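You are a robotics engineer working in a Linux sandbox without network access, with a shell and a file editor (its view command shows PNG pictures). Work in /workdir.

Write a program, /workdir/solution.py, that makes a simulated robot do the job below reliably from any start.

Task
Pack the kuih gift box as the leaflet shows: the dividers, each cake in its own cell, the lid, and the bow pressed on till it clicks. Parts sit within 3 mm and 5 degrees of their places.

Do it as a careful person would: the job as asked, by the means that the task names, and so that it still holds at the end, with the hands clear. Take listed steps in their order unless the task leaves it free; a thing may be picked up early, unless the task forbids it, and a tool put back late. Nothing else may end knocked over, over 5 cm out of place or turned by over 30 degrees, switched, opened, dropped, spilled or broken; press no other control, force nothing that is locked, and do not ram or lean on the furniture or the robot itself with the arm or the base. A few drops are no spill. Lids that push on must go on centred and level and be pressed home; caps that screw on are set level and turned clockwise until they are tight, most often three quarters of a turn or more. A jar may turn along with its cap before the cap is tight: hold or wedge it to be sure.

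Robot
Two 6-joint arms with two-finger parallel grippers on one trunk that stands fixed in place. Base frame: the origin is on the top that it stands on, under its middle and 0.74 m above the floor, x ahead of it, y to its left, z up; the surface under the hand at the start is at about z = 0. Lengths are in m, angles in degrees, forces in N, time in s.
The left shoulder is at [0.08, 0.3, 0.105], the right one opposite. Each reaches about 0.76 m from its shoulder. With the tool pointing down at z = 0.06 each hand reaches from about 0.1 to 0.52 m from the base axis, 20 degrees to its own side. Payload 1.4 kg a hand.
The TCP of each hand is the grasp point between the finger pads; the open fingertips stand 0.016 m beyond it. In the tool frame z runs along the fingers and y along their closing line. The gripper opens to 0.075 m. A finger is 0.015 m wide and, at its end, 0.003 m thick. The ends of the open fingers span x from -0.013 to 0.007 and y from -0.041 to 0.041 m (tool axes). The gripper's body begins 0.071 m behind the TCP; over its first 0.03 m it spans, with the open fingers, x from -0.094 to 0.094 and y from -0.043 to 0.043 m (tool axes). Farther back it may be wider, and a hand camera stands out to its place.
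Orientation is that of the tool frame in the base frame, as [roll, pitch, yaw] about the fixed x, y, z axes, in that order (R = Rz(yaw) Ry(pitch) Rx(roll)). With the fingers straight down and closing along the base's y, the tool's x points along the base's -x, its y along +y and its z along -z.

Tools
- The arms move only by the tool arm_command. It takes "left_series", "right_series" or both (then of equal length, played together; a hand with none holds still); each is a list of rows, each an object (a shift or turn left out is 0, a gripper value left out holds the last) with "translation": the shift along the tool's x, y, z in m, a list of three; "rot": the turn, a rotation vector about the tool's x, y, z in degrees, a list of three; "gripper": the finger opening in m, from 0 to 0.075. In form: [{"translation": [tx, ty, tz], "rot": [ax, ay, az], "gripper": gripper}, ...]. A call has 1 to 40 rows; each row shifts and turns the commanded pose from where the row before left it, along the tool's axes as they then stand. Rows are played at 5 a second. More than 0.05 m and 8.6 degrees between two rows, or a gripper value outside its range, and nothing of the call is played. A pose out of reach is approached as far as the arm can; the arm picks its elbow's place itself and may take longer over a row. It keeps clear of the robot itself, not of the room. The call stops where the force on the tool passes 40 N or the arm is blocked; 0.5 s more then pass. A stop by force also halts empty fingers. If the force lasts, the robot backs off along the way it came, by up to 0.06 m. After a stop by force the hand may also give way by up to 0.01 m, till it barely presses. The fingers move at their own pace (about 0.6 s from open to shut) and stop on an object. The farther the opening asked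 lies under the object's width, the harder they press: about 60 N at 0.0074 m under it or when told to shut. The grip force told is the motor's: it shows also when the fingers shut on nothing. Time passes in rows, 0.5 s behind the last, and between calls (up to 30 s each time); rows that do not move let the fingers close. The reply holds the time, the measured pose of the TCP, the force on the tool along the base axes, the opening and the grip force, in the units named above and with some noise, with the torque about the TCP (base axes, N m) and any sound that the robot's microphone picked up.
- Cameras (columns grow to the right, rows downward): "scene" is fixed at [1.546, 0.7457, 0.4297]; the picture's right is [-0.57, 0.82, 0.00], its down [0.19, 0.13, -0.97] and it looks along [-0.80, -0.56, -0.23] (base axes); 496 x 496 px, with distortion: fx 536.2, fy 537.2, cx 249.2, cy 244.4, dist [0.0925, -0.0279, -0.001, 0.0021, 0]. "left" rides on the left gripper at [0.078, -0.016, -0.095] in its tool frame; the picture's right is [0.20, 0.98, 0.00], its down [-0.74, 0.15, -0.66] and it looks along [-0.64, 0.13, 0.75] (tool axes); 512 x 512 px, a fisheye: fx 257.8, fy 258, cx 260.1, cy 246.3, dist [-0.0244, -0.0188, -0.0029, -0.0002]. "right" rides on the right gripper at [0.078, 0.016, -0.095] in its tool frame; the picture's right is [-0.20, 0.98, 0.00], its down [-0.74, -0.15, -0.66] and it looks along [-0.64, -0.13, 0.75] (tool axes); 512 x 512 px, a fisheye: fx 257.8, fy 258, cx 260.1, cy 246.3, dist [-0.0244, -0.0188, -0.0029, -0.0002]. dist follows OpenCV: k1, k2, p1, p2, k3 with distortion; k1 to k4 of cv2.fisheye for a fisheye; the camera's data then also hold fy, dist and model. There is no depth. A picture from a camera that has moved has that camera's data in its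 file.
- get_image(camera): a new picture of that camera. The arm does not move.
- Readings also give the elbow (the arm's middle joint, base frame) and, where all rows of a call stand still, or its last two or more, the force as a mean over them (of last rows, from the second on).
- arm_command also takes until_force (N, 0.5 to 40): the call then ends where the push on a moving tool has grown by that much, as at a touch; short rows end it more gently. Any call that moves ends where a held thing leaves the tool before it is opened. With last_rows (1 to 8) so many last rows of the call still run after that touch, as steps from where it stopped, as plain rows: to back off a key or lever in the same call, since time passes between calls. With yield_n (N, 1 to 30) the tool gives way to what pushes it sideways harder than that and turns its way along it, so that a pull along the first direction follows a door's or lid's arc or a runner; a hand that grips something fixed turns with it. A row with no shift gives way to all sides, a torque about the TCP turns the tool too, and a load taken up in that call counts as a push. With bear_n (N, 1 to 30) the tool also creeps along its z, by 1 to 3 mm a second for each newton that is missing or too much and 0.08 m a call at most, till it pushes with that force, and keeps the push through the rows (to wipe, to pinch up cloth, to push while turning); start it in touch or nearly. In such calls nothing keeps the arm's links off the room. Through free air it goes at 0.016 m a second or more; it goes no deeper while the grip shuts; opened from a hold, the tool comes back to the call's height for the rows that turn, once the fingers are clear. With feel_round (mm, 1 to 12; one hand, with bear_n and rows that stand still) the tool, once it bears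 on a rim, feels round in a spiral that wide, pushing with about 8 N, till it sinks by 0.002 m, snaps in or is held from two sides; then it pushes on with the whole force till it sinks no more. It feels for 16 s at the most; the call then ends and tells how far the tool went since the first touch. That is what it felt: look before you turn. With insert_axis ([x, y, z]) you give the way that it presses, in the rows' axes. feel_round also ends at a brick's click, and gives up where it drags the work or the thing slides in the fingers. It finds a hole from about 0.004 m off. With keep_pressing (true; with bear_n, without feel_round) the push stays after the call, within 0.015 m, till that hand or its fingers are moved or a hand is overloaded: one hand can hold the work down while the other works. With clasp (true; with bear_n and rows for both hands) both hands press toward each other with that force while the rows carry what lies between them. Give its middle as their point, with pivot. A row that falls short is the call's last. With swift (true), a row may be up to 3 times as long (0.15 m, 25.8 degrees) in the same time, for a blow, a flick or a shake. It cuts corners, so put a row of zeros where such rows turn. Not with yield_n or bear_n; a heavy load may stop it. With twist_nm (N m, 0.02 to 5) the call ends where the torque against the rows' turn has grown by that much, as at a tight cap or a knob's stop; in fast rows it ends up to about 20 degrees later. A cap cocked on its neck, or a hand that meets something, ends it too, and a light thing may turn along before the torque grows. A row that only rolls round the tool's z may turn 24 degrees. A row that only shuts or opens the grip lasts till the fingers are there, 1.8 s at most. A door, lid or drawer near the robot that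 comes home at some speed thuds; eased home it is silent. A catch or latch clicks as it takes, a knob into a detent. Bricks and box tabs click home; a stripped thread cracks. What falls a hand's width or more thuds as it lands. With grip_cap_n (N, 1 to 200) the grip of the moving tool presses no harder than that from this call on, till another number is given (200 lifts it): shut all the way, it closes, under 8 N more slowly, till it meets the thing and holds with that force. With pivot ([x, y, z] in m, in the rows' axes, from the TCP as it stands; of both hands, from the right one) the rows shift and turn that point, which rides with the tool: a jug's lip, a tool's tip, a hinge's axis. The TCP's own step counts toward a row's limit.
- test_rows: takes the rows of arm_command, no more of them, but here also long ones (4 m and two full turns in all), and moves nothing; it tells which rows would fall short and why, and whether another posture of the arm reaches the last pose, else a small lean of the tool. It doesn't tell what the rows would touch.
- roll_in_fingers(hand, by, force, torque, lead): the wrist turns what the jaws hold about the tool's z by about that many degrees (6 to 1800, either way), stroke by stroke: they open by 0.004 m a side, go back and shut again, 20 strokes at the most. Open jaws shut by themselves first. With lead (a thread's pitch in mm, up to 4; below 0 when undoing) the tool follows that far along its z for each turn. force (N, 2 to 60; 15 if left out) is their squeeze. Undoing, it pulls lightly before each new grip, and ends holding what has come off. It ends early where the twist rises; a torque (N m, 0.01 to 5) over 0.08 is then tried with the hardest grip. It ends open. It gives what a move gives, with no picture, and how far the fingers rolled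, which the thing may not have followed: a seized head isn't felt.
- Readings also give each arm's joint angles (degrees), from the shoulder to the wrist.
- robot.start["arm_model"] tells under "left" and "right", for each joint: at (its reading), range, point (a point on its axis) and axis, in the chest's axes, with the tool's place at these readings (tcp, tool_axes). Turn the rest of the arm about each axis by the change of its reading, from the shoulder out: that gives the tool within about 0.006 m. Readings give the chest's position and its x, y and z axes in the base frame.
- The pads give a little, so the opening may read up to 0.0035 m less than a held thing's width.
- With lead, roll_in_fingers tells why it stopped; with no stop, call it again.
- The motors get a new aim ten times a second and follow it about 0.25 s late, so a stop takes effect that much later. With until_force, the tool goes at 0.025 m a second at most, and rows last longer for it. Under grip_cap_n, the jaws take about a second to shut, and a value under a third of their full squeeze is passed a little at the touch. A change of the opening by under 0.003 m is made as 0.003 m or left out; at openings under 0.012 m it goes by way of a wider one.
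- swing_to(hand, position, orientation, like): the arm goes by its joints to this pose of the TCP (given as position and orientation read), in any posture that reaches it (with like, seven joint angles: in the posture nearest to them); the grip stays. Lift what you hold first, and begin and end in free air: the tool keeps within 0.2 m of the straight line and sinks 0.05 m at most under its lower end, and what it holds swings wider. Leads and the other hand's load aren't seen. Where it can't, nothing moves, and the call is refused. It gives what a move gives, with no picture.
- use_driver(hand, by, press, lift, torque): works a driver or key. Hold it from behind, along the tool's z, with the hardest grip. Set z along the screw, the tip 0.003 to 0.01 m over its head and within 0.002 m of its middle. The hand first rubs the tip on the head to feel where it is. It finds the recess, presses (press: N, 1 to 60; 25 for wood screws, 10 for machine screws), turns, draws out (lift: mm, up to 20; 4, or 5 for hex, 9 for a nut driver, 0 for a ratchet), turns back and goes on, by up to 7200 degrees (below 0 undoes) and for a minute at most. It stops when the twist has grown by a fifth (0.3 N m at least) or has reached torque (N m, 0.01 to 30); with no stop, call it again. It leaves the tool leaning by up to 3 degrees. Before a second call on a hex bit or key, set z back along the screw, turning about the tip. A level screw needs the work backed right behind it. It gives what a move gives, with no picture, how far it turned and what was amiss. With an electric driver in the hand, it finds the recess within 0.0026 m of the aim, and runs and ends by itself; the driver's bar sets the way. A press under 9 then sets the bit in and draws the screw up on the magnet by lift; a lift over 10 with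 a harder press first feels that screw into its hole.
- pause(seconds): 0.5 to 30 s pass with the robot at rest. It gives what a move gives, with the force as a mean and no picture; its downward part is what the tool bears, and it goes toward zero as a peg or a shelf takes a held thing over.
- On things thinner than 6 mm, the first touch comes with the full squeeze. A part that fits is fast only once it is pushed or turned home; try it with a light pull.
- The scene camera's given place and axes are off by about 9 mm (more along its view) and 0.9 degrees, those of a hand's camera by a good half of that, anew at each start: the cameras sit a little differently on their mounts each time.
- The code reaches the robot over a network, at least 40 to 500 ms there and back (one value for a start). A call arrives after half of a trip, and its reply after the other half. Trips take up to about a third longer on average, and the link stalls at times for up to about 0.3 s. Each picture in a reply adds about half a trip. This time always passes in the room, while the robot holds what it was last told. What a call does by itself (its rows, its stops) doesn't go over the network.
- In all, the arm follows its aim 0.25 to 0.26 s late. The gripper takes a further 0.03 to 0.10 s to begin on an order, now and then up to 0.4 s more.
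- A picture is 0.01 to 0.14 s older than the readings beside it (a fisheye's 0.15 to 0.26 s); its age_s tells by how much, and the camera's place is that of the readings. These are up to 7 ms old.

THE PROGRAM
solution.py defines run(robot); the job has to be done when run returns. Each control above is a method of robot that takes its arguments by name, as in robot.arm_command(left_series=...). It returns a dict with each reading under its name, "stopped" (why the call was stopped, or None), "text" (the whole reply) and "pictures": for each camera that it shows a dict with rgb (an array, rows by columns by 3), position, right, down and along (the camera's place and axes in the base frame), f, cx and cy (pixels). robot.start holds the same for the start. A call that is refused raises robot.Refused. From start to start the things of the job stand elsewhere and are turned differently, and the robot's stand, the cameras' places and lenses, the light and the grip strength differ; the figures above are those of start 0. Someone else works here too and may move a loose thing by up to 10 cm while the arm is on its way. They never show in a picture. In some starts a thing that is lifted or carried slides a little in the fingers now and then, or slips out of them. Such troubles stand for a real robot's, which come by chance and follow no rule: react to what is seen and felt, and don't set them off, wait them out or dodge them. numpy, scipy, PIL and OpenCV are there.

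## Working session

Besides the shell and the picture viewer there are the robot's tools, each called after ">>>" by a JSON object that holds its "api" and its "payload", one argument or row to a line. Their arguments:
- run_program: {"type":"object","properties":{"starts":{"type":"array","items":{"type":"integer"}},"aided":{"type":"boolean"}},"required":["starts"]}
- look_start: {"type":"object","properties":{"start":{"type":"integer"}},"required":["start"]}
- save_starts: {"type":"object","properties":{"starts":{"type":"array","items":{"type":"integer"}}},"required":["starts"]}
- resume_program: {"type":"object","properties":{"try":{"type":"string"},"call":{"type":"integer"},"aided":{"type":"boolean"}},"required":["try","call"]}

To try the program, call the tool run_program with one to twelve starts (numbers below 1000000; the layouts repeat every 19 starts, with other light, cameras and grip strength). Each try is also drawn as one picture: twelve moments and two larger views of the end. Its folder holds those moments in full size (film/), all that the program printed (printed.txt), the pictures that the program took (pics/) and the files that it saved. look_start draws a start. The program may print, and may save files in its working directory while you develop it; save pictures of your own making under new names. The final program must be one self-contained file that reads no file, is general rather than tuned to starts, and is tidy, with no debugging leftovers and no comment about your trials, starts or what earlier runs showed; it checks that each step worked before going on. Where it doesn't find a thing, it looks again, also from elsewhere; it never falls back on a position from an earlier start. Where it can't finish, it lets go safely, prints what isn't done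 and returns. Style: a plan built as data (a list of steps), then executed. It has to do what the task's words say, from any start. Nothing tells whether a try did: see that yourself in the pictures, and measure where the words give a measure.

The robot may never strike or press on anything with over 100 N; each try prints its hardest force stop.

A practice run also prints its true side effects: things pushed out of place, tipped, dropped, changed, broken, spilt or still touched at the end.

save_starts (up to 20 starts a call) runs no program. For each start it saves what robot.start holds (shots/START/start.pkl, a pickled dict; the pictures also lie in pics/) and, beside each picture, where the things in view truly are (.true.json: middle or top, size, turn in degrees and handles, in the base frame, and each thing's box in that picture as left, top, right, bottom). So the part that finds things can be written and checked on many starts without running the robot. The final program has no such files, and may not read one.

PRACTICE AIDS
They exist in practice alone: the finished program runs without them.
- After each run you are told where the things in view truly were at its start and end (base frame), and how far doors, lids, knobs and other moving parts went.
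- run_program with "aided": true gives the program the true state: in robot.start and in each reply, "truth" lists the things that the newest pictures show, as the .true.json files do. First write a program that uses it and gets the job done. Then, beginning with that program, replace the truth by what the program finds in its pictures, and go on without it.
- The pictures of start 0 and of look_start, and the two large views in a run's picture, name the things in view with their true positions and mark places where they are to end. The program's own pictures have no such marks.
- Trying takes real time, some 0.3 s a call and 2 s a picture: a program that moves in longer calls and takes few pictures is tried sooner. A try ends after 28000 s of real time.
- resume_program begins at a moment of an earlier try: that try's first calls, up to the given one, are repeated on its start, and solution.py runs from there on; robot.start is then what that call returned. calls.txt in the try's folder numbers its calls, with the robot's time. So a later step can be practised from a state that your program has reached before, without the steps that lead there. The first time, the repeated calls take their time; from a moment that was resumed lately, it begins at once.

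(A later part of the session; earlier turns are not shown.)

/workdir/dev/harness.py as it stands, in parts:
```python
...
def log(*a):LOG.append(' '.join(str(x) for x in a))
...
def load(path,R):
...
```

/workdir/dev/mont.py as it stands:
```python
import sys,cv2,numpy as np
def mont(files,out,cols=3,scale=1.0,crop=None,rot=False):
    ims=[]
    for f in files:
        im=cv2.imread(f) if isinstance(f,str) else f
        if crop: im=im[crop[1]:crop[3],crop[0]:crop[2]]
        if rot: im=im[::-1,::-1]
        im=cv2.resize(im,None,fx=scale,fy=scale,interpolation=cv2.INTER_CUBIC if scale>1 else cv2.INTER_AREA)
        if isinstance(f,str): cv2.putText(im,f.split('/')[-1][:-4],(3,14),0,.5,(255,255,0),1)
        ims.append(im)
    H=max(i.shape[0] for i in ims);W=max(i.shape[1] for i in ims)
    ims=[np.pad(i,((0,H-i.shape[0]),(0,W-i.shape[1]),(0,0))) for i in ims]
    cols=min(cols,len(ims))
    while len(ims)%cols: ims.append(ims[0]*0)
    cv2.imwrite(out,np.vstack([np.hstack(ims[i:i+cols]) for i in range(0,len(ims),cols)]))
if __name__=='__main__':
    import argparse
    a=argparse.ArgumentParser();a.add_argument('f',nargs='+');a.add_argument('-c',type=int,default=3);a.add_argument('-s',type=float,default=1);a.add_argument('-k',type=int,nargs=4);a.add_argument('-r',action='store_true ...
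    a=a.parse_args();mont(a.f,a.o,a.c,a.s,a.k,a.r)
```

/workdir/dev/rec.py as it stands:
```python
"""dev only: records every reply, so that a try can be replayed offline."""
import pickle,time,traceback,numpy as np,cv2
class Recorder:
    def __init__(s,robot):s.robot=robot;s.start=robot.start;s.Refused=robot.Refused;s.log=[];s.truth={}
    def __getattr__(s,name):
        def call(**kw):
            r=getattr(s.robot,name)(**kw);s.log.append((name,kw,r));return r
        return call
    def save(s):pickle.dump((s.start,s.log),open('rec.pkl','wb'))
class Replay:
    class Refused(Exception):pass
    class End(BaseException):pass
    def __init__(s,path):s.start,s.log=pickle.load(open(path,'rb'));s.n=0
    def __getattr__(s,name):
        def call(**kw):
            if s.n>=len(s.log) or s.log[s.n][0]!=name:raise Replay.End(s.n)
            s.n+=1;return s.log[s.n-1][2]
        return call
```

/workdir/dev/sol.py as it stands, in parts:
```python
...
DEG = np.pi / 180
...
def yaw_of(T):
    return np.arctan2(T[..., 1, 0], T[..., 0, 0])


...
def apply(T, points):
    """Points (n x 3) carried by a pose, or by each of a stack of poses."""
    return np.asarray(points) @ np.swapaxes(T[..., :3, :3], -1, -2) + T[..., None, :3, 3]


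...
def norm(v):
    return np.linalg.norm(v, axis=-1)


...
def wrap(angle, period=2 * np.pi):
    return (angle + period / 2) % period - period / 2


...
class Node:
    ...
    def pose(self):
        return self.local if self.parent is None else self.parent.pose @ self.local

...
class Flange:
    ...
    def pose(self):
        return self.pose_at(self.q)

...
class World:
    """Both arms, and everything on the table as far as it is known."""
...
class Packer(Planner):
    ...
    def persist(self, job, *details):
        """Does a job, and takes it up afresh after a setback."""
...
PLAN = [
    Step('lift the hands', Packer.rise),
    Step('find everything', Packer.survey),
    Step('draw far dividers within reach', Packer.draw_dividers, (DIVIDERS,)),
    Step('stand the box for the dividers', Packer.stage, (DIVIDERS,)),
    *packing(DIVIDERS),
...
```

```bash
cd /workdir/dev; R=../runs/100_start160; sed -n '/STEP put in the yellow divider/,/CK 5/p' $R/log.txt | cut -c1-165 | sed -n '1,36p;112,150p'; python3 mont.py $R/L016.jpg $R/L018.jpg $R/L020.jpg $R/L040.jpg -c 2 -s .65
```

```text
STEP put in the yellow divider of picture 2
WAY yellow divider left 0.5 tilt 20 at [49.9 -0.  28. ]
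  25 t47 r 10 p [ 214.6 -423.2  315.6] lag [-1.8 -0.1  1.1] F [0.7 0.9 0.8] w75.0 g0.0   miss [ 1.3  0.6 -0.2] 0.5
  26 t50 l 14 p [439.6 525.1  88.9] lag [-0.3  3.3 -2. ] F [-2.1 -1.3 -0.6] w17.1 g0.0   miss [ 0.6 -1.3  0.3] 0.2
look 11 left yd:53,78/250/1279/89  
  28 t53 l 7 p [445.3 530.8  49.7] lag [-1.1  2.  -3.5] F [-2.1 -2.   1.1] w17.1 g0.2   miss [ 0.2 -0.7  0.4] 0.1
look 12 left yd:60,72/230/1791/93  
  30 t55 l 4 p [442.3 535.   33.1] lag [-1.5 -0.  -1.7] F [2.1 0.7 1.3] w17.1 g0.0   miss [ 0.8  0.6 -1.4] 0.1
  31 t56 l 3 p [441.3 534.7  33.8] lag [-1.1  0.5  2.5] F [ 3.   1.5 -0.8] w17.1 g0.1   miss [ 0.3 -0.4 -0.6] 0.2
  32 t58 l 2 p [441.9 534.8  33.7] lag [-1.6  0.3  2.5] F [2.2 1.3 0.1] w2.1 g50.0  
  33 t60 l 8 p [441.7 534.6  83.4] lag [-0.1  0.3  3.4] F [-4.8 -2.1 -2.2] w2.1 g49.6   miss [ 0.  -0.5 -0.2] 0.1
look 13 left yd:84,93/86/871/110  inhand [-38.4   0.   42.1 177.2  -0.1 -31.7]
  35 t63 r 7 p [ 242.4 -381.   315.1] lag [-0.7  0.2  0.3] F [-0.8 -1.1  0. ] w75.0 g0.1   miss [ 1.7  0.4 -1.2] 0.5
  36 t67 l 16 p [311.6 275.5  81.7] lag [-1.2  1.   1. ] F [2.8 0.1 0.5] w2.1 g49.9   miss [ 0.  -0.8 -0.2] 0.2
look 14 left yd:100,100/88/901/108 box:76,89/705/15699/133  inhand [-38.9   0.1  41.8 177.2  -0.  -31.7]
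  38 t69 l 5 p [306.  270.5  71.3] lag [ 1.1 -0.6 -0.9] F [ 0.  -0.2  0. ] w2.1 g50.7   miss [-1.3  0.6 -1.1] 0.3
look 15 left yd:97,97/86/894/108 box:80,92/585/15459/134  inhand [-39.    0.1  41.7 177.2  -0.  -31.6]
  40 t71 l 3 p [307.3 271.1  67.9] lag [ 0.  -0.6 -0.5] F [ 0.6 -0.8  1.1] w2.1 g50.3   miss [-0.2  0.6 -1.5] 0.3
  41 t72 l 3 p [306.7 271.1  69. ] lag [ 0.8 -0.7  2. ] F [ 0.6 -0.4 -1.9] w2.1 g49.9   miss [-0.8  0.6 -0.4] 0.3
  42 t74 l 3 p [307.1 270.5  69.4] lag [ 0.7 -0.5  0.9] F [ 0.   0.2 -0.6] w2.1 g50.1   miss [-0.5 -0.6 -0. ] 0.2
look 16 left yd:100,100/88/903/107 box:68,87/620/14913/137  inhand [-39.    0.1  41.7 177.2  -0.  -31.6]
  44 t76 l 6 p [312.3 277.2  67.6] lag [ 3.1  0.9 -0.1] F [-2.4 -0.4 -0.1] w2.1 g49.5   miss [-1.9 -1.1 -0.8] 0.3
  45 t79 l 11 p [311.4 276.6  56.6] lag [  2.1   1.9 -13. ] F [ 1.3 -1.3 12.2] w2.1 g50.2   miss [-2.2 -1.9 11.1] 1.3
SETBACK the yellow divider is caught on its way down
  46 t80 l 4 p [311.4 276.5  56.6] lag [  2.1   2.  -13. ] F [ 0.7 -0.6 11.7] w2.1 g49.3  
  47 t83 l 9 p [311.  277.2 106.3] lag [ 0.2 -0.6  2.4] F [ 0.7 -0.9 -1. ] w2.1 g49.8   miss [-0.3  1.6 -0.4] 0.3
WAY yellow divider left 0.2 tilt 20 at [51.   0.1 25.6]
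  48 t85 r 7 p [ 213.  -422.5  317.3] lag [-0.6 -0.6 -0.6] F [ 0.5  0.9 -0.8] w75.0 g0.0   miss [0.1 1.1 1.5] 0.5
  49 t86 l 4 p [312.3 276.8  81.3] lag [-0.5 -0.3 -1.7] F [1.3 0.1 1.1] w2.1 g50.7   miss [ 0.6  0.3 -0.2] 0.2
look 17 left yd:100,97/86/900/108 box:77,91/715/15757/134  inhand [-39.    0.1  41.6 177.2  -0.  -31.6]
  51 t92 r 22 p [313.6  88.7 244.5] lag [-1.9  1.7 -3.5] F [-1.4 -1.7 -1.1] w75.0 g0.1   miss [1.7 0.5 2.3] 0.3
look 18 right yd:86,65/82/416/101  
  53 t98 r 22 p [ 212.8 -425.6  316.1] lag [-2.   3.  -0.4] F [0.8 0.1 1.2] w75.0 g0.0   miss [-0.2 -2.4  0.3] 0.4
  54 t100 l 5 p [307.4 269.9  72.1] lag [-0.1 -0.3 -1.5] F [ 2.5 -1.4  0.1] w2.1 g50.1   miss [-0.1  0.4 -0.5] 0.2
look 19 left yd:97,100/86/897/107 box:71,85/615/14495/137  inhand [-39.    0.1  41.9 177.1  -0.  -31.8]
  56 t102 l 3 p [307.4 270.3  69.8] lag [ 0.4  0.8 -1.7] F [0.2 0.  1. ] w2.1 g50.4   miss [-0.2 -0.2  0.2] 0.2
  122 t235 l 5 p [308.2 270.   72.4] lag [-0.8 -1.1 -1.1] F [-0.9 -1.1  0.3] w2.1 g50.3   miss [ 0.7  1.1 -0.9] 0.3
look 39 left yd:97,100/88/899/108 box:80,87/620/15523/136  inhand [-38.9   0.3  42.9 176.9  -0.1 -32.6]
  124 t237 l 3 p [308.2 270.5  69.9] lag [-0.8 -0.8 -1.6] F [ 0.1 -0.7  1.5] w2.1 g49.9   miss [ 0.6  0.9 -0.4] 0.4
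  125 t238 l 3 p [307.8 271.   69.5] lag [-0.5 -1.4 -0.1] F [-2.  -0.4 -1.5] w2.1 g50.1   miss [ 0.1  1.4 -0.8] 0.2
  126 t239 l 3 p [307.7 270.6  69.4] lag [-0.4 -1.5 -0. ] F [-1.5  0.7 -0.6] w2.1 g50.6   miss [-0.1  0.3 -0.9] 0.2
  127 t241 l 3 p [307.4 269.6  69.7] lag [-0.2 -1.2  0.6] F [ 0.2  0.6 -0.5] w2.1 g49.6   miss [-0.2 -0.  -0.6] 0.1
look 40 left yd:100,97/86/895/108 box:73,89/595/15382/137  inhand [-38.9   0.3  42.9 176.9  -0.1 -32.6]
  129 t243 l 6 p [312.9 277.6  68.5] lag [ 2.7 -0.3 -0.1] F [-1.4 -1.1 -1.3] w2.1 g50.1   miss [-1.5  0.2 -0.8] 0.3
  130 t246 l 11 p [313.3 275.2  46.7] lag [ 0.3  2.5 -2.3] F [0.  0.2 1.1] w2.1 g49.8   miss [-0.4 -2.5  0.4] 0.4
  131 t248 l 7 p [313.3 275.2  33.4] lag [-0.7  1.2 -4.9] F [-2.3  0.3  4.2] w2.1 g49.7   miss [ 0.3 -1.   3.1] 0.5
  132 t249 l 2 p [312.4 275.1  31.8] lag [ 0.2  1.2 -3.3] F [-0.7  0.4  1.5] w11.1 g0.0  
  133 t251 l 8 p [312.8 275.4  82.6] lag [-0.4  0.2  1.2] F [ 1.  -0.6 -3.7] w11.1 g0.0   miss [0.4 1.  0.8] 0.2
look 41 left yd:99,96/66/733/108 box:71,87/755/16263/134  
  135 t254 l 8 p [340.9 333.3 105.3] lag [ 1.1  0.5 -0.9] F [-2.6 -0.8 -1.5] w11.1 g0.0   miss [ 0.3 -0.2 -0. ] 0.2
look 42 left yd:90,96/384/2352/110  
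SITS yellow divider True [0.  0.4 0.3] 0.7 0.4
CK 5 136
STEP put in the yellow divider of picture 2
WAY yellow divider left 0.5 tilt 20 at [49.9 -0.  28. ]
  137 t258 l 10 p [453.7 502.4  89.1] lag [ 0.2  2.  -2.2] F [-3.4 -1.9 -0.6] w17.1 g0.0   miss [ 0.7 -0.9  0.4] 0.3
look 43 left yd:66,84/190/938/110  
  139 t261 l 7 p [460.6 508.3  50.1] lag [-1.4  1.1 -3.9] F [ 0.1 -0.2  0.5] w17.1 g0.0   miss [0.4 0.4 0.8] 0.0
look 44 left yd:78,95/156/1262/110  
  141 t263 l 4 p [462.1 509.3  35.4] lag [-2.4  0.9 -4. ] F [ 0.  -0.2  1.4] w17.1 g0.1   miss [1.4 0.5 0.9] 0.1
  142 t264 l 3 p [461.6 508.3  33.5] lag [-0.4  1.1  3.1] F [4.  1.9 0.1] w17.1 g0.0   miss [ 0.5  0.1 -1. ] 0.2
  143 t266 l 2 p [462.  508.6  33.6] lag [-0.8  0.9  2.7] F [3.  1.2 0.2] w2.1 g50.3  
  144 t268 l 8 p [460.5 508.5  81.3] lag [1.1 0.5 5.5] F [ 0.5 -0.4 -1.3] w2.1 g49.8   miss [-1.6  0.1 -2.4] 0.1
look 45 left yd:70,88/92/989/111  inhand [-36.5   0.   42.1 177.2   0.  -31.5]
  146 t272 l 16 p [264.3 315.6  83.1] lag [-0.1  0.1  0.4] F [2.5 0.3 0.9] w2.1 g49.5   miss [-1.1  0.   0.1] 0.5
look 46 left yd:100,100/94/1018/110 box:79,90/1010/18129/135  inhand [-36.4   0.1  41.9 177.2   0.1 -31.6]
  148 t275 l 5 p [260.4 309.2  72.9] lag [ 1.1  0.1 -1.2] F [-0.1  0.6  1.6] w2.1 g50.3   miss [-1.2 -0.2 -0.5] 0.4
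look 47 left yd:95,100/94/1015/109 box:81,92/950/18563/133  inhand [-36.3   0.1  41.8 177.1   0.1 -31.7]
  150 t277 l 3 p [260.3 310.   70.3] lag [ 1.2 -0.  -1.6] F [ 0.2 -1.2  1.3] w2.1 g49.7   miss [-1.4 -0.  -0.1] 0.4
  151 t278 l 3 p [261.2 310.3  70.1] lag [ 1.4 -0.5 -0.6] F [-0.7 -0.3  0.3] w2.1 g50.4   miss [-0.5  0.3 -0.4] 0.1
look 48 left yd:95,100/96/1011/109 box:79,92/985/18741/133  inhand [-36.3   0.2  41.7 177.1   0.  -31.7]
  153 t281 l 5 p [266.6 317.6  68.4] lag [3.2 1.1 0.4] F [-1.6 -1.5 -0.2] w2.1 g49.3   miss [-2.  -1.1 -1. ] 0.4
  154 t284 l 11 p [266.7 315.5  46.2] lag [ 1.1  2.6 -1. ] F [ 0.5 -0.2  0.2] w2.1 g49.9   miss [-1.2 -2.6 -0.6] 0.5
  155 t286 l 7 p [266.4 315.5  33.3] lag [ 0.3  1.4 -4.2] F [0.3 0.6 5.2] w2.1 g50.0   miss [-0.7 -1.2  2.6] 0.4
  156 t287 l 2 p [265.4 314.7  31.5] lag [ 1.3  2.2 -2.5] F [-0.4  1.   1.9] w11.1 g0.0  
```

View /workdir/dev/v.png

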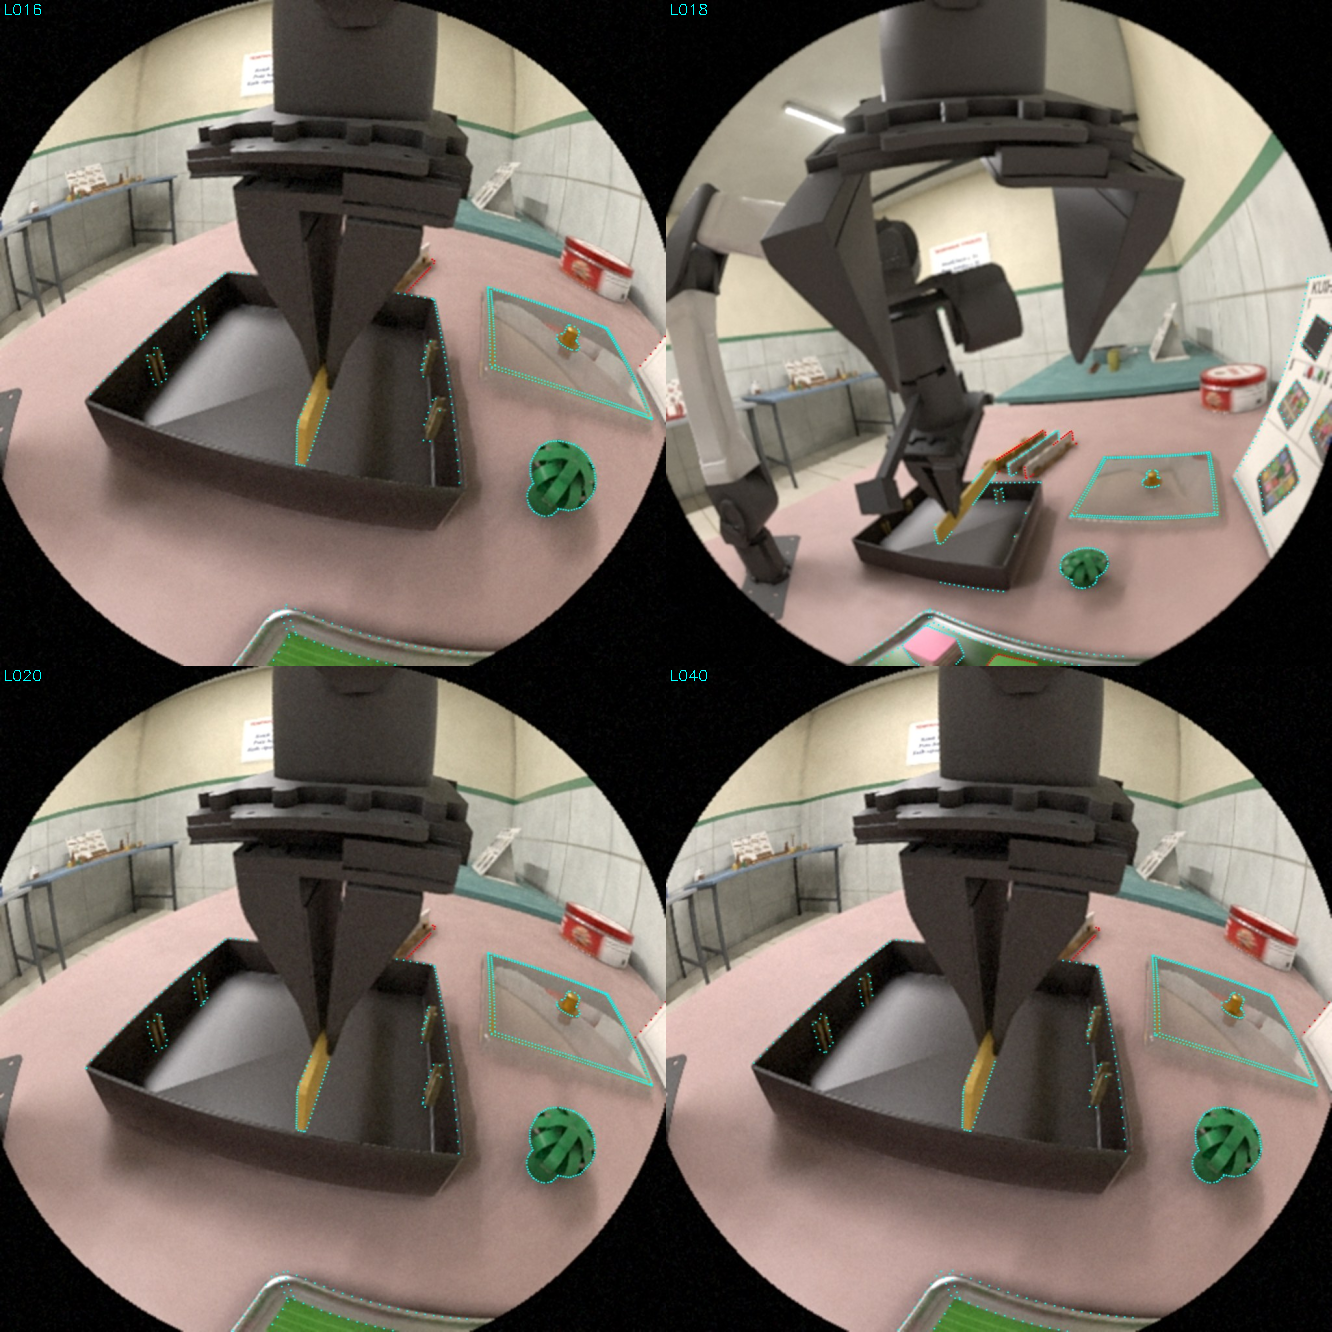

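```bash
cd /workdir/dev; cat > dv.py <<'E'
"""dv.py RUN k: estimated against true divider-to-box pose at the looks before it goes down"""
from harness import *
import os,io,contextlib
CFG.update(draw=False,out='/tmp/rp');os.makedirs('/tmp/rp',exist_ok=True)
old=World.look
def look(W,arm,*w):
    r=old(W,arm,*w);d=arm.held
    if d and d.family=='divider' and W.box in w and d.pose[2,3]<.046:
        tr=W.robot.log[W.robot.n-1][2]['truth'];b=[x for x in tr if 'box' in x['name']][0];mid=apply(d.pose,[(0,0,.011)])[0]
        t=min([x for x in tr if 'divider' in x['name']],key=lambda x:norm(np.array(x['centre'])-mid))
        u=d.pose[:2,0]*np.sign(d.pose[:2,0]@(mid-arm.chain.base)[:2]);Rm=np.array([[*u,0],[-u[1],u[0],0],[0,0,1]])
        est=Rm@(mid-apply(W.box.pose,[(0,0,.019)])[0])*1e3;true=Rm@(np.array(t['centre'])-b['centre'])*1e3
        print('L%d'%W.looks,'est',est,'true-est',true-est,'yaw est %.1f true %.0f'%(wrap(yaw_of(d.pose)-yaw_of(W.box.pose),np.pi/2)/DEG,wrap(t['yaw']-b['yaw'],90)),'tilt est %.1f'%(np.arccos(d.pose[2,2])/DEG),t['tilt'],t['foot_top_z'],'box',b['centre'][:2],b['yaw'])
    return r
World.look=look
run,k=sys.argv[1],int(sys.argv[2])
R=Replay(f'/workdir/runs/{run}/rec.pkl');W=load(f'/workdir/runs/{run}/ck_{k}.pkl',R);R.n=CFG['base']
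try:W.persist(PLAN[k].job,*PLAN[k].details)
except (Replay.End,Setback) as e:print('end',e)
E
python3 dv.py 100_start160 4;  python3 dv.py 100_start160 5; python3 dv.py 100_start162 4; python3 dv.py 100_start162 5
```

```text
L15 est [ -8.4 -29.2  34. ] true-est [ 2.3  1.6 -1. ] yaw est -0.1 true -1 tilt est 4.5 4 [0.035, 0.069] box [0.319, 0.327] -128.0
L16 est [ -7.9 -29.9  32. ] true-est [ 1.8  2.2 -1. ] yaw est 0.0 true -1 tilt est 4.5 4 [0.032, 0.067] box [0.319, 0.327] -128.0
Setback: the yellow divider is caught on its way down
L19 est [ -8.  -30.6  34.4] true-est [ 1.   0.9 -1.4] yaw est -0.1 true -1 tilt est 4.7 4 [0.035, 0.069] box [0.319, 0.328] -128.0
L20 est [ -7.9 -30.   32.2] true-est [ 1.5  1.  -1.2] yaw est 0.2 true 0 tilt est 4.6 4 [0.033, 0.067] box [0.319, 0.328] -128.0
Setback: the yellow divider is caught on its way down
L23 est [ -7.7 -30.7  35. ] true-est [ 0.7  0.9 -1. ] yaw est -0.1 true -1 tilt est 4.3 4 [0.037, 0.07] box [0.319, 0.328] -128.0
L24 est [ -7.6 -30.4  32.9] true-est [ 0.5  0.6 -0.9] yaw est -0.0 true -1 tilt est 4.3 4 [0.035, 0.068] box [0.319, 0.328] -128.0
Setback: the yellow divider is caught on its way down
L27 est [ -7.1 -30.7  35.6] true-est [ 0.2  1.  -0.6] yaw est -0.3 true -1 tilt est 4.4 4 [0.038, 0.071] box [0.32, 0.328] -128.0
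L28 est [ -7.5 -30.7  32.1] true-est [ 0.5  1.  -0.1] yaw est -0.2 true -1 tilt est 4.5 4 [0.034, 0.067] box [0.32, 0.328] -128.0
Setback: the yellow divider is caught on its way down
L31 est [ -8.9 -29.8  36.2] true-est [ 1.2  0.9 -1.2] yaw est -0.1 true -1 tilt est 4.4 4 [0.038, 0.071] box [0.32, 0.328] -128.0
L32 est [ -7.6 -30.   33.1] true-est [-0.1  1.1 -0.1] yaw est -0.1 true -1 tilt est 4.2 4 [0.035, 0.068] box [0.32, 0.328] -128.0
Setback: the yellow divider is caught on its way down
L35 est [ -7.5 -30.6  34.6] true-est [-0.1  1.6 -0.6] yaw est -0.1 true -1 tilt est 4.5 4 [0.036, 0.07] box [0.32, 0.328] -128.0
L36 est [ -7.  -30.5  31.9] true-est [ 0.6  1.4 -0.9] yaw est 0.1 true 0 tilt est 4.6 4 [0.033, 0.067] box [0.32, 0.328] -128.0
Setback: the yellow divider is caught on its way down
L39 est [ -7.2 -30.5  34.6] true-est [ 0.1  0.8 -0.6] yaw est -0.0 true -1 tilt est 4.1 4 [0.037, 0.07] box [0.32, 0.328] -128.0
L40 est [ -7.9 -30.   31.3] true-est [ 1.   1.7 -0.3] yaw est -0.0 true -1 tilt est 4.5 4 [0.033, 0.067] box [0.32, 0.328] -128.0
L47 est [-9.5 30.8 34.5] true-est [-0.6 -0.6 -0.5] yaw est -0.4 true 0 tilt est 4.4 4 [0.036, 0.07] box [0.32, 0.329] -128.0
L48 est [-8.1 31.1 31.4] true-est [-0.2  0.4 -0.4] yaw est -0.1 true 0 tilt est 4.6 4 [0.033, 0.068] box [0.32, 0.329] -128.0
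L29 est [ -8.  -29.7  33.1] true-est [ 0.2  0.2 -0.1] yaw est -0.2 true -1 tilt est 4.6 5 [0.033, 0.071] box [0.42, 0.29] -36.0
L30 est [ -7.2 -31.   31.9] true-est [ 0.5 -0.1  0.1] yaw est -0.0 true 0 tilt est 4.4 5 [0.032, 0.069] box [0.42, 0.29] -36.0
L37 est [-8.9 30.7 33.9] true-est [0.7 0.5 0.1] yaw est -0.1 true 0 tilt est 4.5 5 [0.034, 0.071] box [0.421, 0.29] -36.0
L38 est [-7.9 29.6 33.2] true-est [ 0.2  0.7 -0.2] yaw est -0.1 true -1 tilt est 4.4 5 [0.034, 0.07] box [0.421, 0.29] -36.0
Setback: the yellow divider does not sit right
L50 est [-7.7 30.4 32.7] true-est [ 0.5 -0.8  3.3] yaw est -0.1 true -1 tilt est 3.5 1 [0.043, 0.067] box [0.421, 0.292] -36.0
Setback: the yellow divider is caught on its way down
L53 est [-7.1 30.5 35.1] true-est [ 0.9 -0.4  2.9] yaw est 0.3 true -1 tilt est 4.4 2 [0.043, 0.071] box [0.421, 0.292] -36.0
L54 est [-7.9 30.5 31.3] true-est [ 0.8 -1.   1.7] yaw est -0.1 true -1 tilt est 4.2 2 [0.039, 0.066] box [0.421, 0.292] -36.0
Setback: the yellow divider is caught on its way down
L58 est [-7.1 30.2 33.6] true-est [ 0.1 -0.7  4.4] yaw est 0.1 true -1 tilt est 4.2 1 [0.044, 0.07] box [0.421, 0.292] -36.0
Setback: the yellow divider is caught on its way down
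L61 est [-8.5 29.6 34.8] true-est [-0.9 -0.4  2.2] yaw est -0.1 true 0 tilt est 4.3 3 [0.04, 0.071] box [0.421, 0.292] -37.0
L62 est [-7.9 29.5 32.5] true-est [-1.4 -0.4  1.5] yaw est -0.1 true 0 tilt est 4.1 3 [0.038, 0.068] box [0.421, 0.292] -37.0
```

```bash
cd /workdir/dev; wc -l src/*.py; cat src/j_work.py
```

```text
   211 src/a_geometry.py
   206 src/b_things.py
   304 src/c_seeing.py
   171 src/d_belief.py
   133 src/e_eye.py
   144 src/f_arm.py
   323 src/g_world.py
   173 src/h_moves.py
   407 src/i_ways.py
   390 src/j_work.py
    68 src/k_plan.py
  2530 total
# ---------------------------------------------------------------- the work

TRIES = 12
SET_DOWN = spread(1.5, 1.5, 1.5, 1, 1, 2)       # how far a thing may move as the fingers shut on it or let it go
ON_TABLE = spread(2, 2, .3, .1, .1, 1.5)


class Packer(Planner):
    """Does the steps of the plan, and checks each."""

    def confirm(self, arm, *things):
        """Makes sure by a picture that these things are there, and about where they were thought to be."""
        expected = [thing.pose for thing in things]
        self.look(arm, *things)
        for thing, pose in zip(things, expected):
            if thing.missed or thing.seen < self.looks - 1:
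                raise Setback(f'the {thing.kind} is not seen', thing)
            if thing.parent is not arm.tool and self.astray(thing, pose, .012, 10 * DEG):
                raise Setback(f'the {thing.kind} is not where it was')

    @staticmethod
    def astray(thing, pose, *limits):
        """Whether a thing is farther from a pose than a distance or an angle, in all turns of its symmetry."""
        spin = yaw_of(inv(pose) @ thing.pose)
        spin -= wrap(spin, thing.period) * (thing.period > 45 * DEG)
        return (apart(pose @ about(2, spin), thing.pose) > limits).any()

    def shift_tool(self, arm, *goals, **how):
        if arm.line(*goals, **how):
            raise Setback('the hand was stopped')

    def lower(self, arm, *goals, within=6 * MM, stride=.004):
        """Lowers a held part slowly, and makes sure that it has not come to rest on something."""
        self.shift_tool(arm, *goals, stride=stride)
        if (arm.pose - goals[-1])[2, 3] > within:
            raise Setback(f'the {arm.held.kind} is caught on its way down')

    def back_off(self, arm):
        """Lifts the tool clear: straight up, or backward too where the reach runs out."""
        upward = raised(arm.pose, .05)
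        if arm.strain(arm.joints_for(upward)) < .6:
            self.shift_tool(arm, upward, loosely=True)
        else:
            self.shift_tool(arm, *[raised(arm.pose, *lift) for lift in PICK_LIFTS[1:]], stride=.008, loosely=True)

    def clear(self, arm):
        """Backs off if the tool is down among the things."""
        if arm.pose[2, 3] < .07 + .025 * (self.lid.parent is self.box):
            self.back_off(arm)

    @staticmethod
    def grips(arm, hold):
        """Whether the shut fingers have a thing of the right width between them."""
        if hold.shut:
            return arm.opening < hold.width + 4 * MM and (arm.opening > hold.shut + MM or arm.squeeze > 2)
        return .35 * hold.width < arm.opening < hold.width + 4 * MM and arm.squeeze > 5

    def seize(self, arm, thing, grasp):
        """Brings the open fingers round a thing, looking on the way, and shuts them."""
        hold, gape = HOLDS[thing.kind], self.gape(thing)
        wide = hold.width + hold.spare
        self.go(self.use(arm), arm.joints_for(raised(thing.pose @ grasp, *PICK_LIFTS[-1])), grip=wide)
        if gape < wide:
            arm.grip(gape)
        self.confirm(arm, thing)
        self.shift_tool(arm, raised(thing.pose @ grasp, *PICK_LIFTS[1]))
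        self.confirm(arm, thing)
        arm.settle(thing.pose @ grasp, MM * (1 + arm.strain(arm.q)))
        if hold.shut:
            arm.grip(hold.width + RUN_UP)
        arm.grip(hold.shut, hold.force)
        if not self.grips(arm, hold):
            arm.grip(gape)
            raise Setback(f'the grip on the {thing.kind} is amiss', thing)
        arm.held, thing.stood, thing.taken_at, thing.taken_from = thing, thing.pose, arm.pose, thing.parent
        squared = untwist(inv(arm.pose) @ thing.pose @ grasp) * [1, 0, 1, 0, 1, 0]
        thing.put(arm.tool, arm.pose @ twist(squared) @ inv(grasp), np.zeros(6))
        self.belief.loosen(thing, .6 * thing.play())

    def release(self, arm, parent, spare=8 * MM):
        thing, arm.held = arm.held, None
        thing.put(parent, thing.pose, SET_DOWN)
        arm.grip(HOLDS[thing.kind].width + spare)

    def lay_flat(self, thing, doubt, parent=None):
        pose = thing.pose
        thing.put(parent, flat(*pose[:2, 3], yaw_of(pose), self.level(thing.kind, pose)), doubt)

    def slide(self, haul):
        """Takes the box by its wall, and leads it over the table."""
        arm = haul.arm
        self.seize(arm, self.box, haul.grasp)
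        self.shift_tool(arm, *raised(haul.poses[1:], 1.5 * MM), haul.poses[-1], stride=.012)
        self.release(arm, None, 14 * MM)
        self.lay_flat(self.box, ON_TABLE)
        self.back_off(arm)
        self.confirm(arm, self.box)

    def tug(self, haul):
        """Takes a divider by its tip, swings the rack with it and draws it along its slot."""
        arm, divider, rack = haul.arm, haul.thing, self.rack
        self.seize(arm, divider, haul.grasp)
        rack.home = rack.pose if rack.home is None else rack.home
        poses = haul.poses @ inv(haul.poses[0]) @ arm.pose
        arm.line(*poses[1:], stride=.006)
        arm.line(arm.pose)
        self.release(arm, None, 14 * MM)
        rack.local = divider.pose @ inv(haul.after[divider])
        self.lay_flat(rack, spread(6, 2, .3, .1, .1, 2))
        divider.put(rack, rack.pose @ haul.after[divider], IN_RACK * [3, 2, 1, 4, 1, 4])
        self.back_off(arm)
        self.confirm(arm, divider)

    def stroke(self, haul):
        """Draws the lid along with a fingertip that bears lightly on it."""
        arm, lid, grasp = self.use(haul.arm), self.lid, haul.grasp
        self.go(arm, arm.joints_for(raised(lid.pose @ grasp, *PICK_LIFTS[-1])), grip=haul.opening)
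        self.confirm(arm, lid)
        self.shift_tool(arm, raised(lid.pose @ grasp, *PICK_LIFTS[1]))
        self.confirm(arm, lid)
        start = lid.pose
        arm.settle(raised(start @ grasp, 6 * MM), MM)
        self.shift_tool(arm, raised(start @ grasp, -10 * MM), stride=.004)
        if abs(arm.pose - start @ grasp)[2, 3] > 4.5 * MM:
            raise Setback('the fingertip has missed the lid', lid)
        touch = arm.pose
        stopped = arm.line(*raised(haul.path[1:] @ inv(haul.path[0]) @ start @ grasp, -10 * MM), stride=.007)
        lid.put(None, frame((arm.pose - touch)[:3, 3] * [1, 1, 0]) @ start, ROUGH / 2)
        if stopped:
            raise Setback('the hand was stopped', lid)
        self.back_off(arm)
        self.inspect(lid)

    def stage(self, parts, hauls=()):
        """Slides the box to where these parts go in with ease, and out of the way of these hauls."""
        stand = self.stand(parts, hauls)
        if stand:
            drag, turn = stand
            if (apart(drag.path[0], drag.path[-1]) > (.008, 2 * DEG)).any():
                self.slide(drag)
            self.box.relabel(turn)

    def draw_dividers(self, parts):
        """Brings far dividers within reach; the box makes way if need be."""
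        self.stage(parts, self.tugs(self.box))
        for _ in range(6):
            hauls = self.tugs()
            if not hauls:
                return
            self.tug(hauls[0])

    def draw_lid(self, parts):
        """Brings a far lid within reach, stroke by stroke; the box makes way if need be."""
        for _ in range(4):
            if self.lid_lack(self.lid.pose) < .02:
                return
            haul, unhindered = self.lid_haul(), self.lid_haul(self.box)
            lack = self.lid_lack(haul.path[-1]) if haul else np.inf
            if unhindered and self.lid_lack(unhindered.path[-1]) < lack - .015:
                self.stage(parts, [unhindered])
                haul = self.lid_haul()
            if haul is None:
                return
            self.stroke(haul)

    def bearing(self, way, offset):
        """The tool pose that has the held part at its place, but for an offset in the place's axes."""
        return self.seat(way.thing, way.place) @ offset @ inv(way.thing.local)

    def seat(self, thing, place):
        """A place in the base frame; the bow's goes by the lid as it truly sits."""
        pose = self.box.pose @ place
        return frame(apply(self.lid.pose, [(0, 0, STUD_FOOT)])[0], pose[:3, :3]) if thing is self.bow else pose

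    def set_cake(self, way):
        arm = way.arm
        self.shift_tool(arm, self.bearing(way, shift(z=.04)))
        self.confirm(arm, way.thing, self.box)
        self.lower(arm, self.bearing(way, shift(z=.038)), self.bearing(way, shift(z=.004)), stride=.008)
        arm.settle(self.bearing(way, shift(z=MM)), .7 * MM)
        self.release(arm, self.box)
        self.lay_flat(way.thing, ON_TABLE, self.box)

    def slot_divider(self, way):
        """Dips the far end in behind the rim, leads it to the far wall and lowers the near end after it."""
        arm, pose = way.arm, lambda *stage: self.bearing(way, dipped(way.grasp, *stage))
        if self.setbacks:
            self.witness(arm)
        self.shift_tool(arm, pose(.05, -.009, 2), pose(.036, -.009, DIP))
        for height in (.033, .032):
            self.confirm(arm, way.thing, self.box)
            arm.settle(pose(height, -.009, DIP), MM, .12)
        heights = FLOOR + np.arange(0, .011, MM)
        q = arm.joints_for(np.array([pose(height, 0, 0) for height in heights]))
        low = heights[np.argmax(np.r_[self.room(arm, q, .011)[:-1] > MM, True])]
        self.shift_tool(arm, pose(.032, .002, DIP), stride=.004)
        self.lower(arm, pose(.031, .003, 0), pose(.02, .003, 0), within=9 * MM)
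        home = pose(low - 2 * MM, .002, 0)
        self.lower(arm, home, within=14 * MM)
        short = (arm.pose - home)[2, 3] - 2 * MM
        if short > 3 * MM:      # the far end hangs low in the fingers, and has met the floor first
            dip = -short / (LENGTH / 2 + abs(way.grasp[0, 3])) / DEG
            self.lower(arm, pose(low - 2 * MM + short, .002, dip), within=7 * MM)
        self.release(arm, self.box)
        way.thing.put(self.box, self.box.pose @ way.place, IN_SLOTS)

    def press_on(self, way):
        """Lowers the lid or the bow onto its seat, centred and level; the lid is pressed home as it is held."""
        arm, under = way.arm, self.lid if way.thing is self.bow else self.box
        aside = (self.dice.uniform(-.5, .5, 2) * MM - self.drift / 3) * min(self.setbacks, 2)
        self.shift_tool(arm, self.bearing(way, shift(z=.024)))
        for height in (.02, .017 if way.thing is self.bow else .019):
            self.confirm(arm, way.thing, under)
            arm.settle(self.bearing(way, shift(*aside, height)), .6 * MM, way.thing.shape.radius)
        goal = self.bearing(way, shift(*aside, .004))
        self.shift_tool(arm, goal, stride=.004)
        short = (arm.pose - goal)[:3, 3]
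        self.drift = np.clip(short[:2], -2 * MM, 2 * MM)
        if short[2] > 6 * MM or norm(short[:2]) > 4.5 * MM:
            raise Setback(f'the {way.thing.kind} is caught on its way down', way.thing, under)
        self.clicked = arm.press(8 if way.thing is self.lid else 2) and way.thing is self.bow
        self.release(arm, self.box, 12 * MM)
        self.belief.loosen(way.thing, ASKEW / 2)

    def click_bow(self):
        """Presses on the bow's top with the shut fingertips till it clicks."""
        top = lambda: apply(self.bow.pose, [(0, 0, self.bow.shape.high[2])])[0]
        arm, pose = self.poke(top())
        self.go(self.use(arm), arm.joints_for(raised(pose, .03)))
        arm.grip(0, 20)
        self.confirm(arm, self.bow, self.lid)
        pose = frame(top() - (pose @ [.003, 0, .0145, 0])[:3], pose[:3, :3])
        arm.settle(raised(pose, .005))
        self.shift_tool(arm, pose)
        self.clicked = arm.press(37)
        self.back_off(arm)
        self.look(arm, self.bow, self.lid)

    def sits(self, part):
        """Whether a part is seen at its place; before saying no, looks again from elsewhere."""
        thing = self.packed.get(part)
        within = (min(1.6 + .2 * self.setbacks, 2.2) if part.family == 'cake' else 3.5) * MM
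        if thing is None or thing.parent is not self.box:
            return False
        for again in (False, True):
            if again or thing.seen != self.looks or part.family == 'divider':
                self.inspect(thing)
            if part.family == 'divider':
                ends = apply(inv(self.box.pose @ part.place) @ thing.pose, brick((-.085, .085), [0], [HEIGHT]))
                if (abs(ends[:, 1:] - [0, HEIGHT]) < 3.5 * MM).all():
                    thing.put(self.box, self.box.pose @ part.place, SNUG)
                    return True
            elif thing is self.lid:
                if self.lid_is_home():
                    return True
            elif not self.astray(thing, self.seat(thing, part.place), within, 3.5 * DEG):
                return True
        return False

    def lid_is_home(self):
        """The lid lies low and level only with the rim inside it; then it also tells where the box stands."""
        lid, box = self.lid, self.box
        level = flat(*lid.pose[:2, 3], yaw_of(lid.pose), LID_SEAT)
        if self.astray(lid, level, 3 * MM, 2 * DEG) or self.astray(lid, box.pose, .05, 20 * DEG):
            return False
        box.local = shift(*(level - box.pose)[:2, 3]) @ box.local
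        lid.put(box, level, 3 * SNUG)
        return True

    def choose(self, part, ahead):
        """A way to put a part in; the lid or the box is first brought within reach where that is needed."""
        way = self.way(part)
        if part.kind == 'lid' and self.lid.parent is None and not (way and way.cost < 1.5):
            self.draw_lid([part])
            way = self.way(part)
        if way is None:
            self.stage([part, *ahead])
            way = self.way(part)
        if way is None:
            under = self.lid if self.covered(self.box) else self.box
            raise Setback(f'there is no way to take the {part.kind} to its place', *self.spares(part), under)
        return way

    def bring(self, part, way):
        """Takes a part and brings it to its place."""
        arm, thing = way.arm, way.thing
        if arm.held is None:
            self.seize(arm, thing, way.grasp)
            self.packed[part] = thing
            self.back_off(arm)
            self.confirm(arm, thing)
        self.go(self.use(arm), arm.joints_for(self.bearing(way, shift(z=PUT_LIFTS[-1][0]))))
        self.confirm(arm, thing, self.lid if thing is self.bow else self.box)
        dict(divider=self.slot_divider, cake=self.set_cake, lid=self.press_on, bow=self.press_on)[part.family](way)
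        self.back_off(arm)
        self.look(arm, thing, *[self.box] * (not self.covered(self.box)))

    def pack(self, part, ahead):
        """Puts a part in its place, unless it is there, and checks it; those ahead count if the box must move."""
        if not self.sits(part):
            self.bring(part, self.choose(part, ahead))
            if not self.sits(part):
                raise Setback(f'the {part.kind} does not sit right')
        if part.kind == 'bow' and not self.clicked:
            self.click_bow()
            if not (self.clicked and self.sits(part)):
                raise Setback('the bow has not clicked home')

    def set_upright(self, cake):
        """Turns a tumbled cake over, as often as it takes to make it stand flat."""
        for _ in range(5):
            cake.tumble()
            for _ in range(SIGHTS):
                self.inspect(cake)
            self.prefer_upright(cake)
            pose, level = cake.pose, self.level(cake.kind, cake.pose)
            if not self.astray(cake, flat(*pose[:2, 3], yaw_of(pose), level), 7 * MM, 7 * DEG):
                cake.tumbled, cake.facing = False, np.zeros(2)
                return self.lay_flat(cake, ON_TABLE, self.box if level == FLOOR else None)
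            arm, grasp, goal = self.righting(cake)
            self.seize(arm, cake, grasp)
            self.back_off(arm)
            self.go(arm, arm.joints_for(raised(goal, PUT_LIFTS[-1][0])))
            self.lower(arm, goal, stride=.006)
            self.release(arm, None)
            cake.facing = cake.pose[:2, 2]
            self.back_off(arm)
        raise Setback(f'the {cake.kind} will not stand upright')

    def recover(self, doubted):
        """Gets the hands clear after a setback, looks for what is in doubt and sets up what has fallen."""
        for arm in self.arms:
            thing = arm.held
            if thing:
                arm.send(arm.aim[None].repeat(4, 0))
            if thing is self.box:
                self.release(arm, None, 14 * MM)
                self.lay_flat(thing, ON_TABLE)
            elif thing and not self.grips(arm, HOLDS[thing.kind]):
                arm.held, doubted = None, {thing, *doubted}
                self.lay_flat(thing, ROUGH)
                if thing.family == 'cake':
                    thing.tumble()
            self.clear(arm)
        for thing in [thing for thing in self.things if thing in doubted or thing.tumbled]:
            arm = self.holder(thing)
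            if arm and thing is not self.bow and not thing.tumbled:     # the round bow can hang askew unseen
                self.park(arm)
                if self.look(arm, thing):
                    continue
            if arm:
                self.put_back(arm)
            (self.set_upright if thing.tumbled else self.inspect)(thing)

    def put_back(self, arm):
        """Returns a held part to where it was taken from."""
        thing = arm.held
        self.go(self.use(arm), arm.joints_for(raised(thing.taken_at, *PICK_LIFTS[-1])))
        self.shift_tool(arm, *[raised(thing.taken_at, *lift) for lift in PICK_LIFTS[1::-1]], stride=.004)
        self.release(arm, thing.taken_from)
        if thing.family != 'divider':
            self.lay_flat(thing, 3 * ON_TABLE, thing.parent)
        self.back_off(arm)

    def persist(self, job, *details):
        """Does a job, and takes it up afresh after a setback."""
        doubted = None
        for self.setbacks in range(TRIES):
            try:
                if doubted is not None:
                    self.recover(doubted)
                return job(self, *details)
            except (Setback, self.robot.Refused) as setback:
                print('Setback:', setback)
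                doubted = getattr(setback, 'doubted', ())
        raise Setback('too many setbacks')

    def let_go(self):
        """Puts back what a hand still holds, and tucks both arms in."""
        for arm in self.arms:
            try:
                self.persist(Packer.withdraw, arm)
            except Setback:
                print(f'The {arm.side} arm could not be tucked in.')

    def withdraw(self, arm):
        if arm.held:
            self.put_back(arm)
        self.clear(arm)
        self.park(arm)
```

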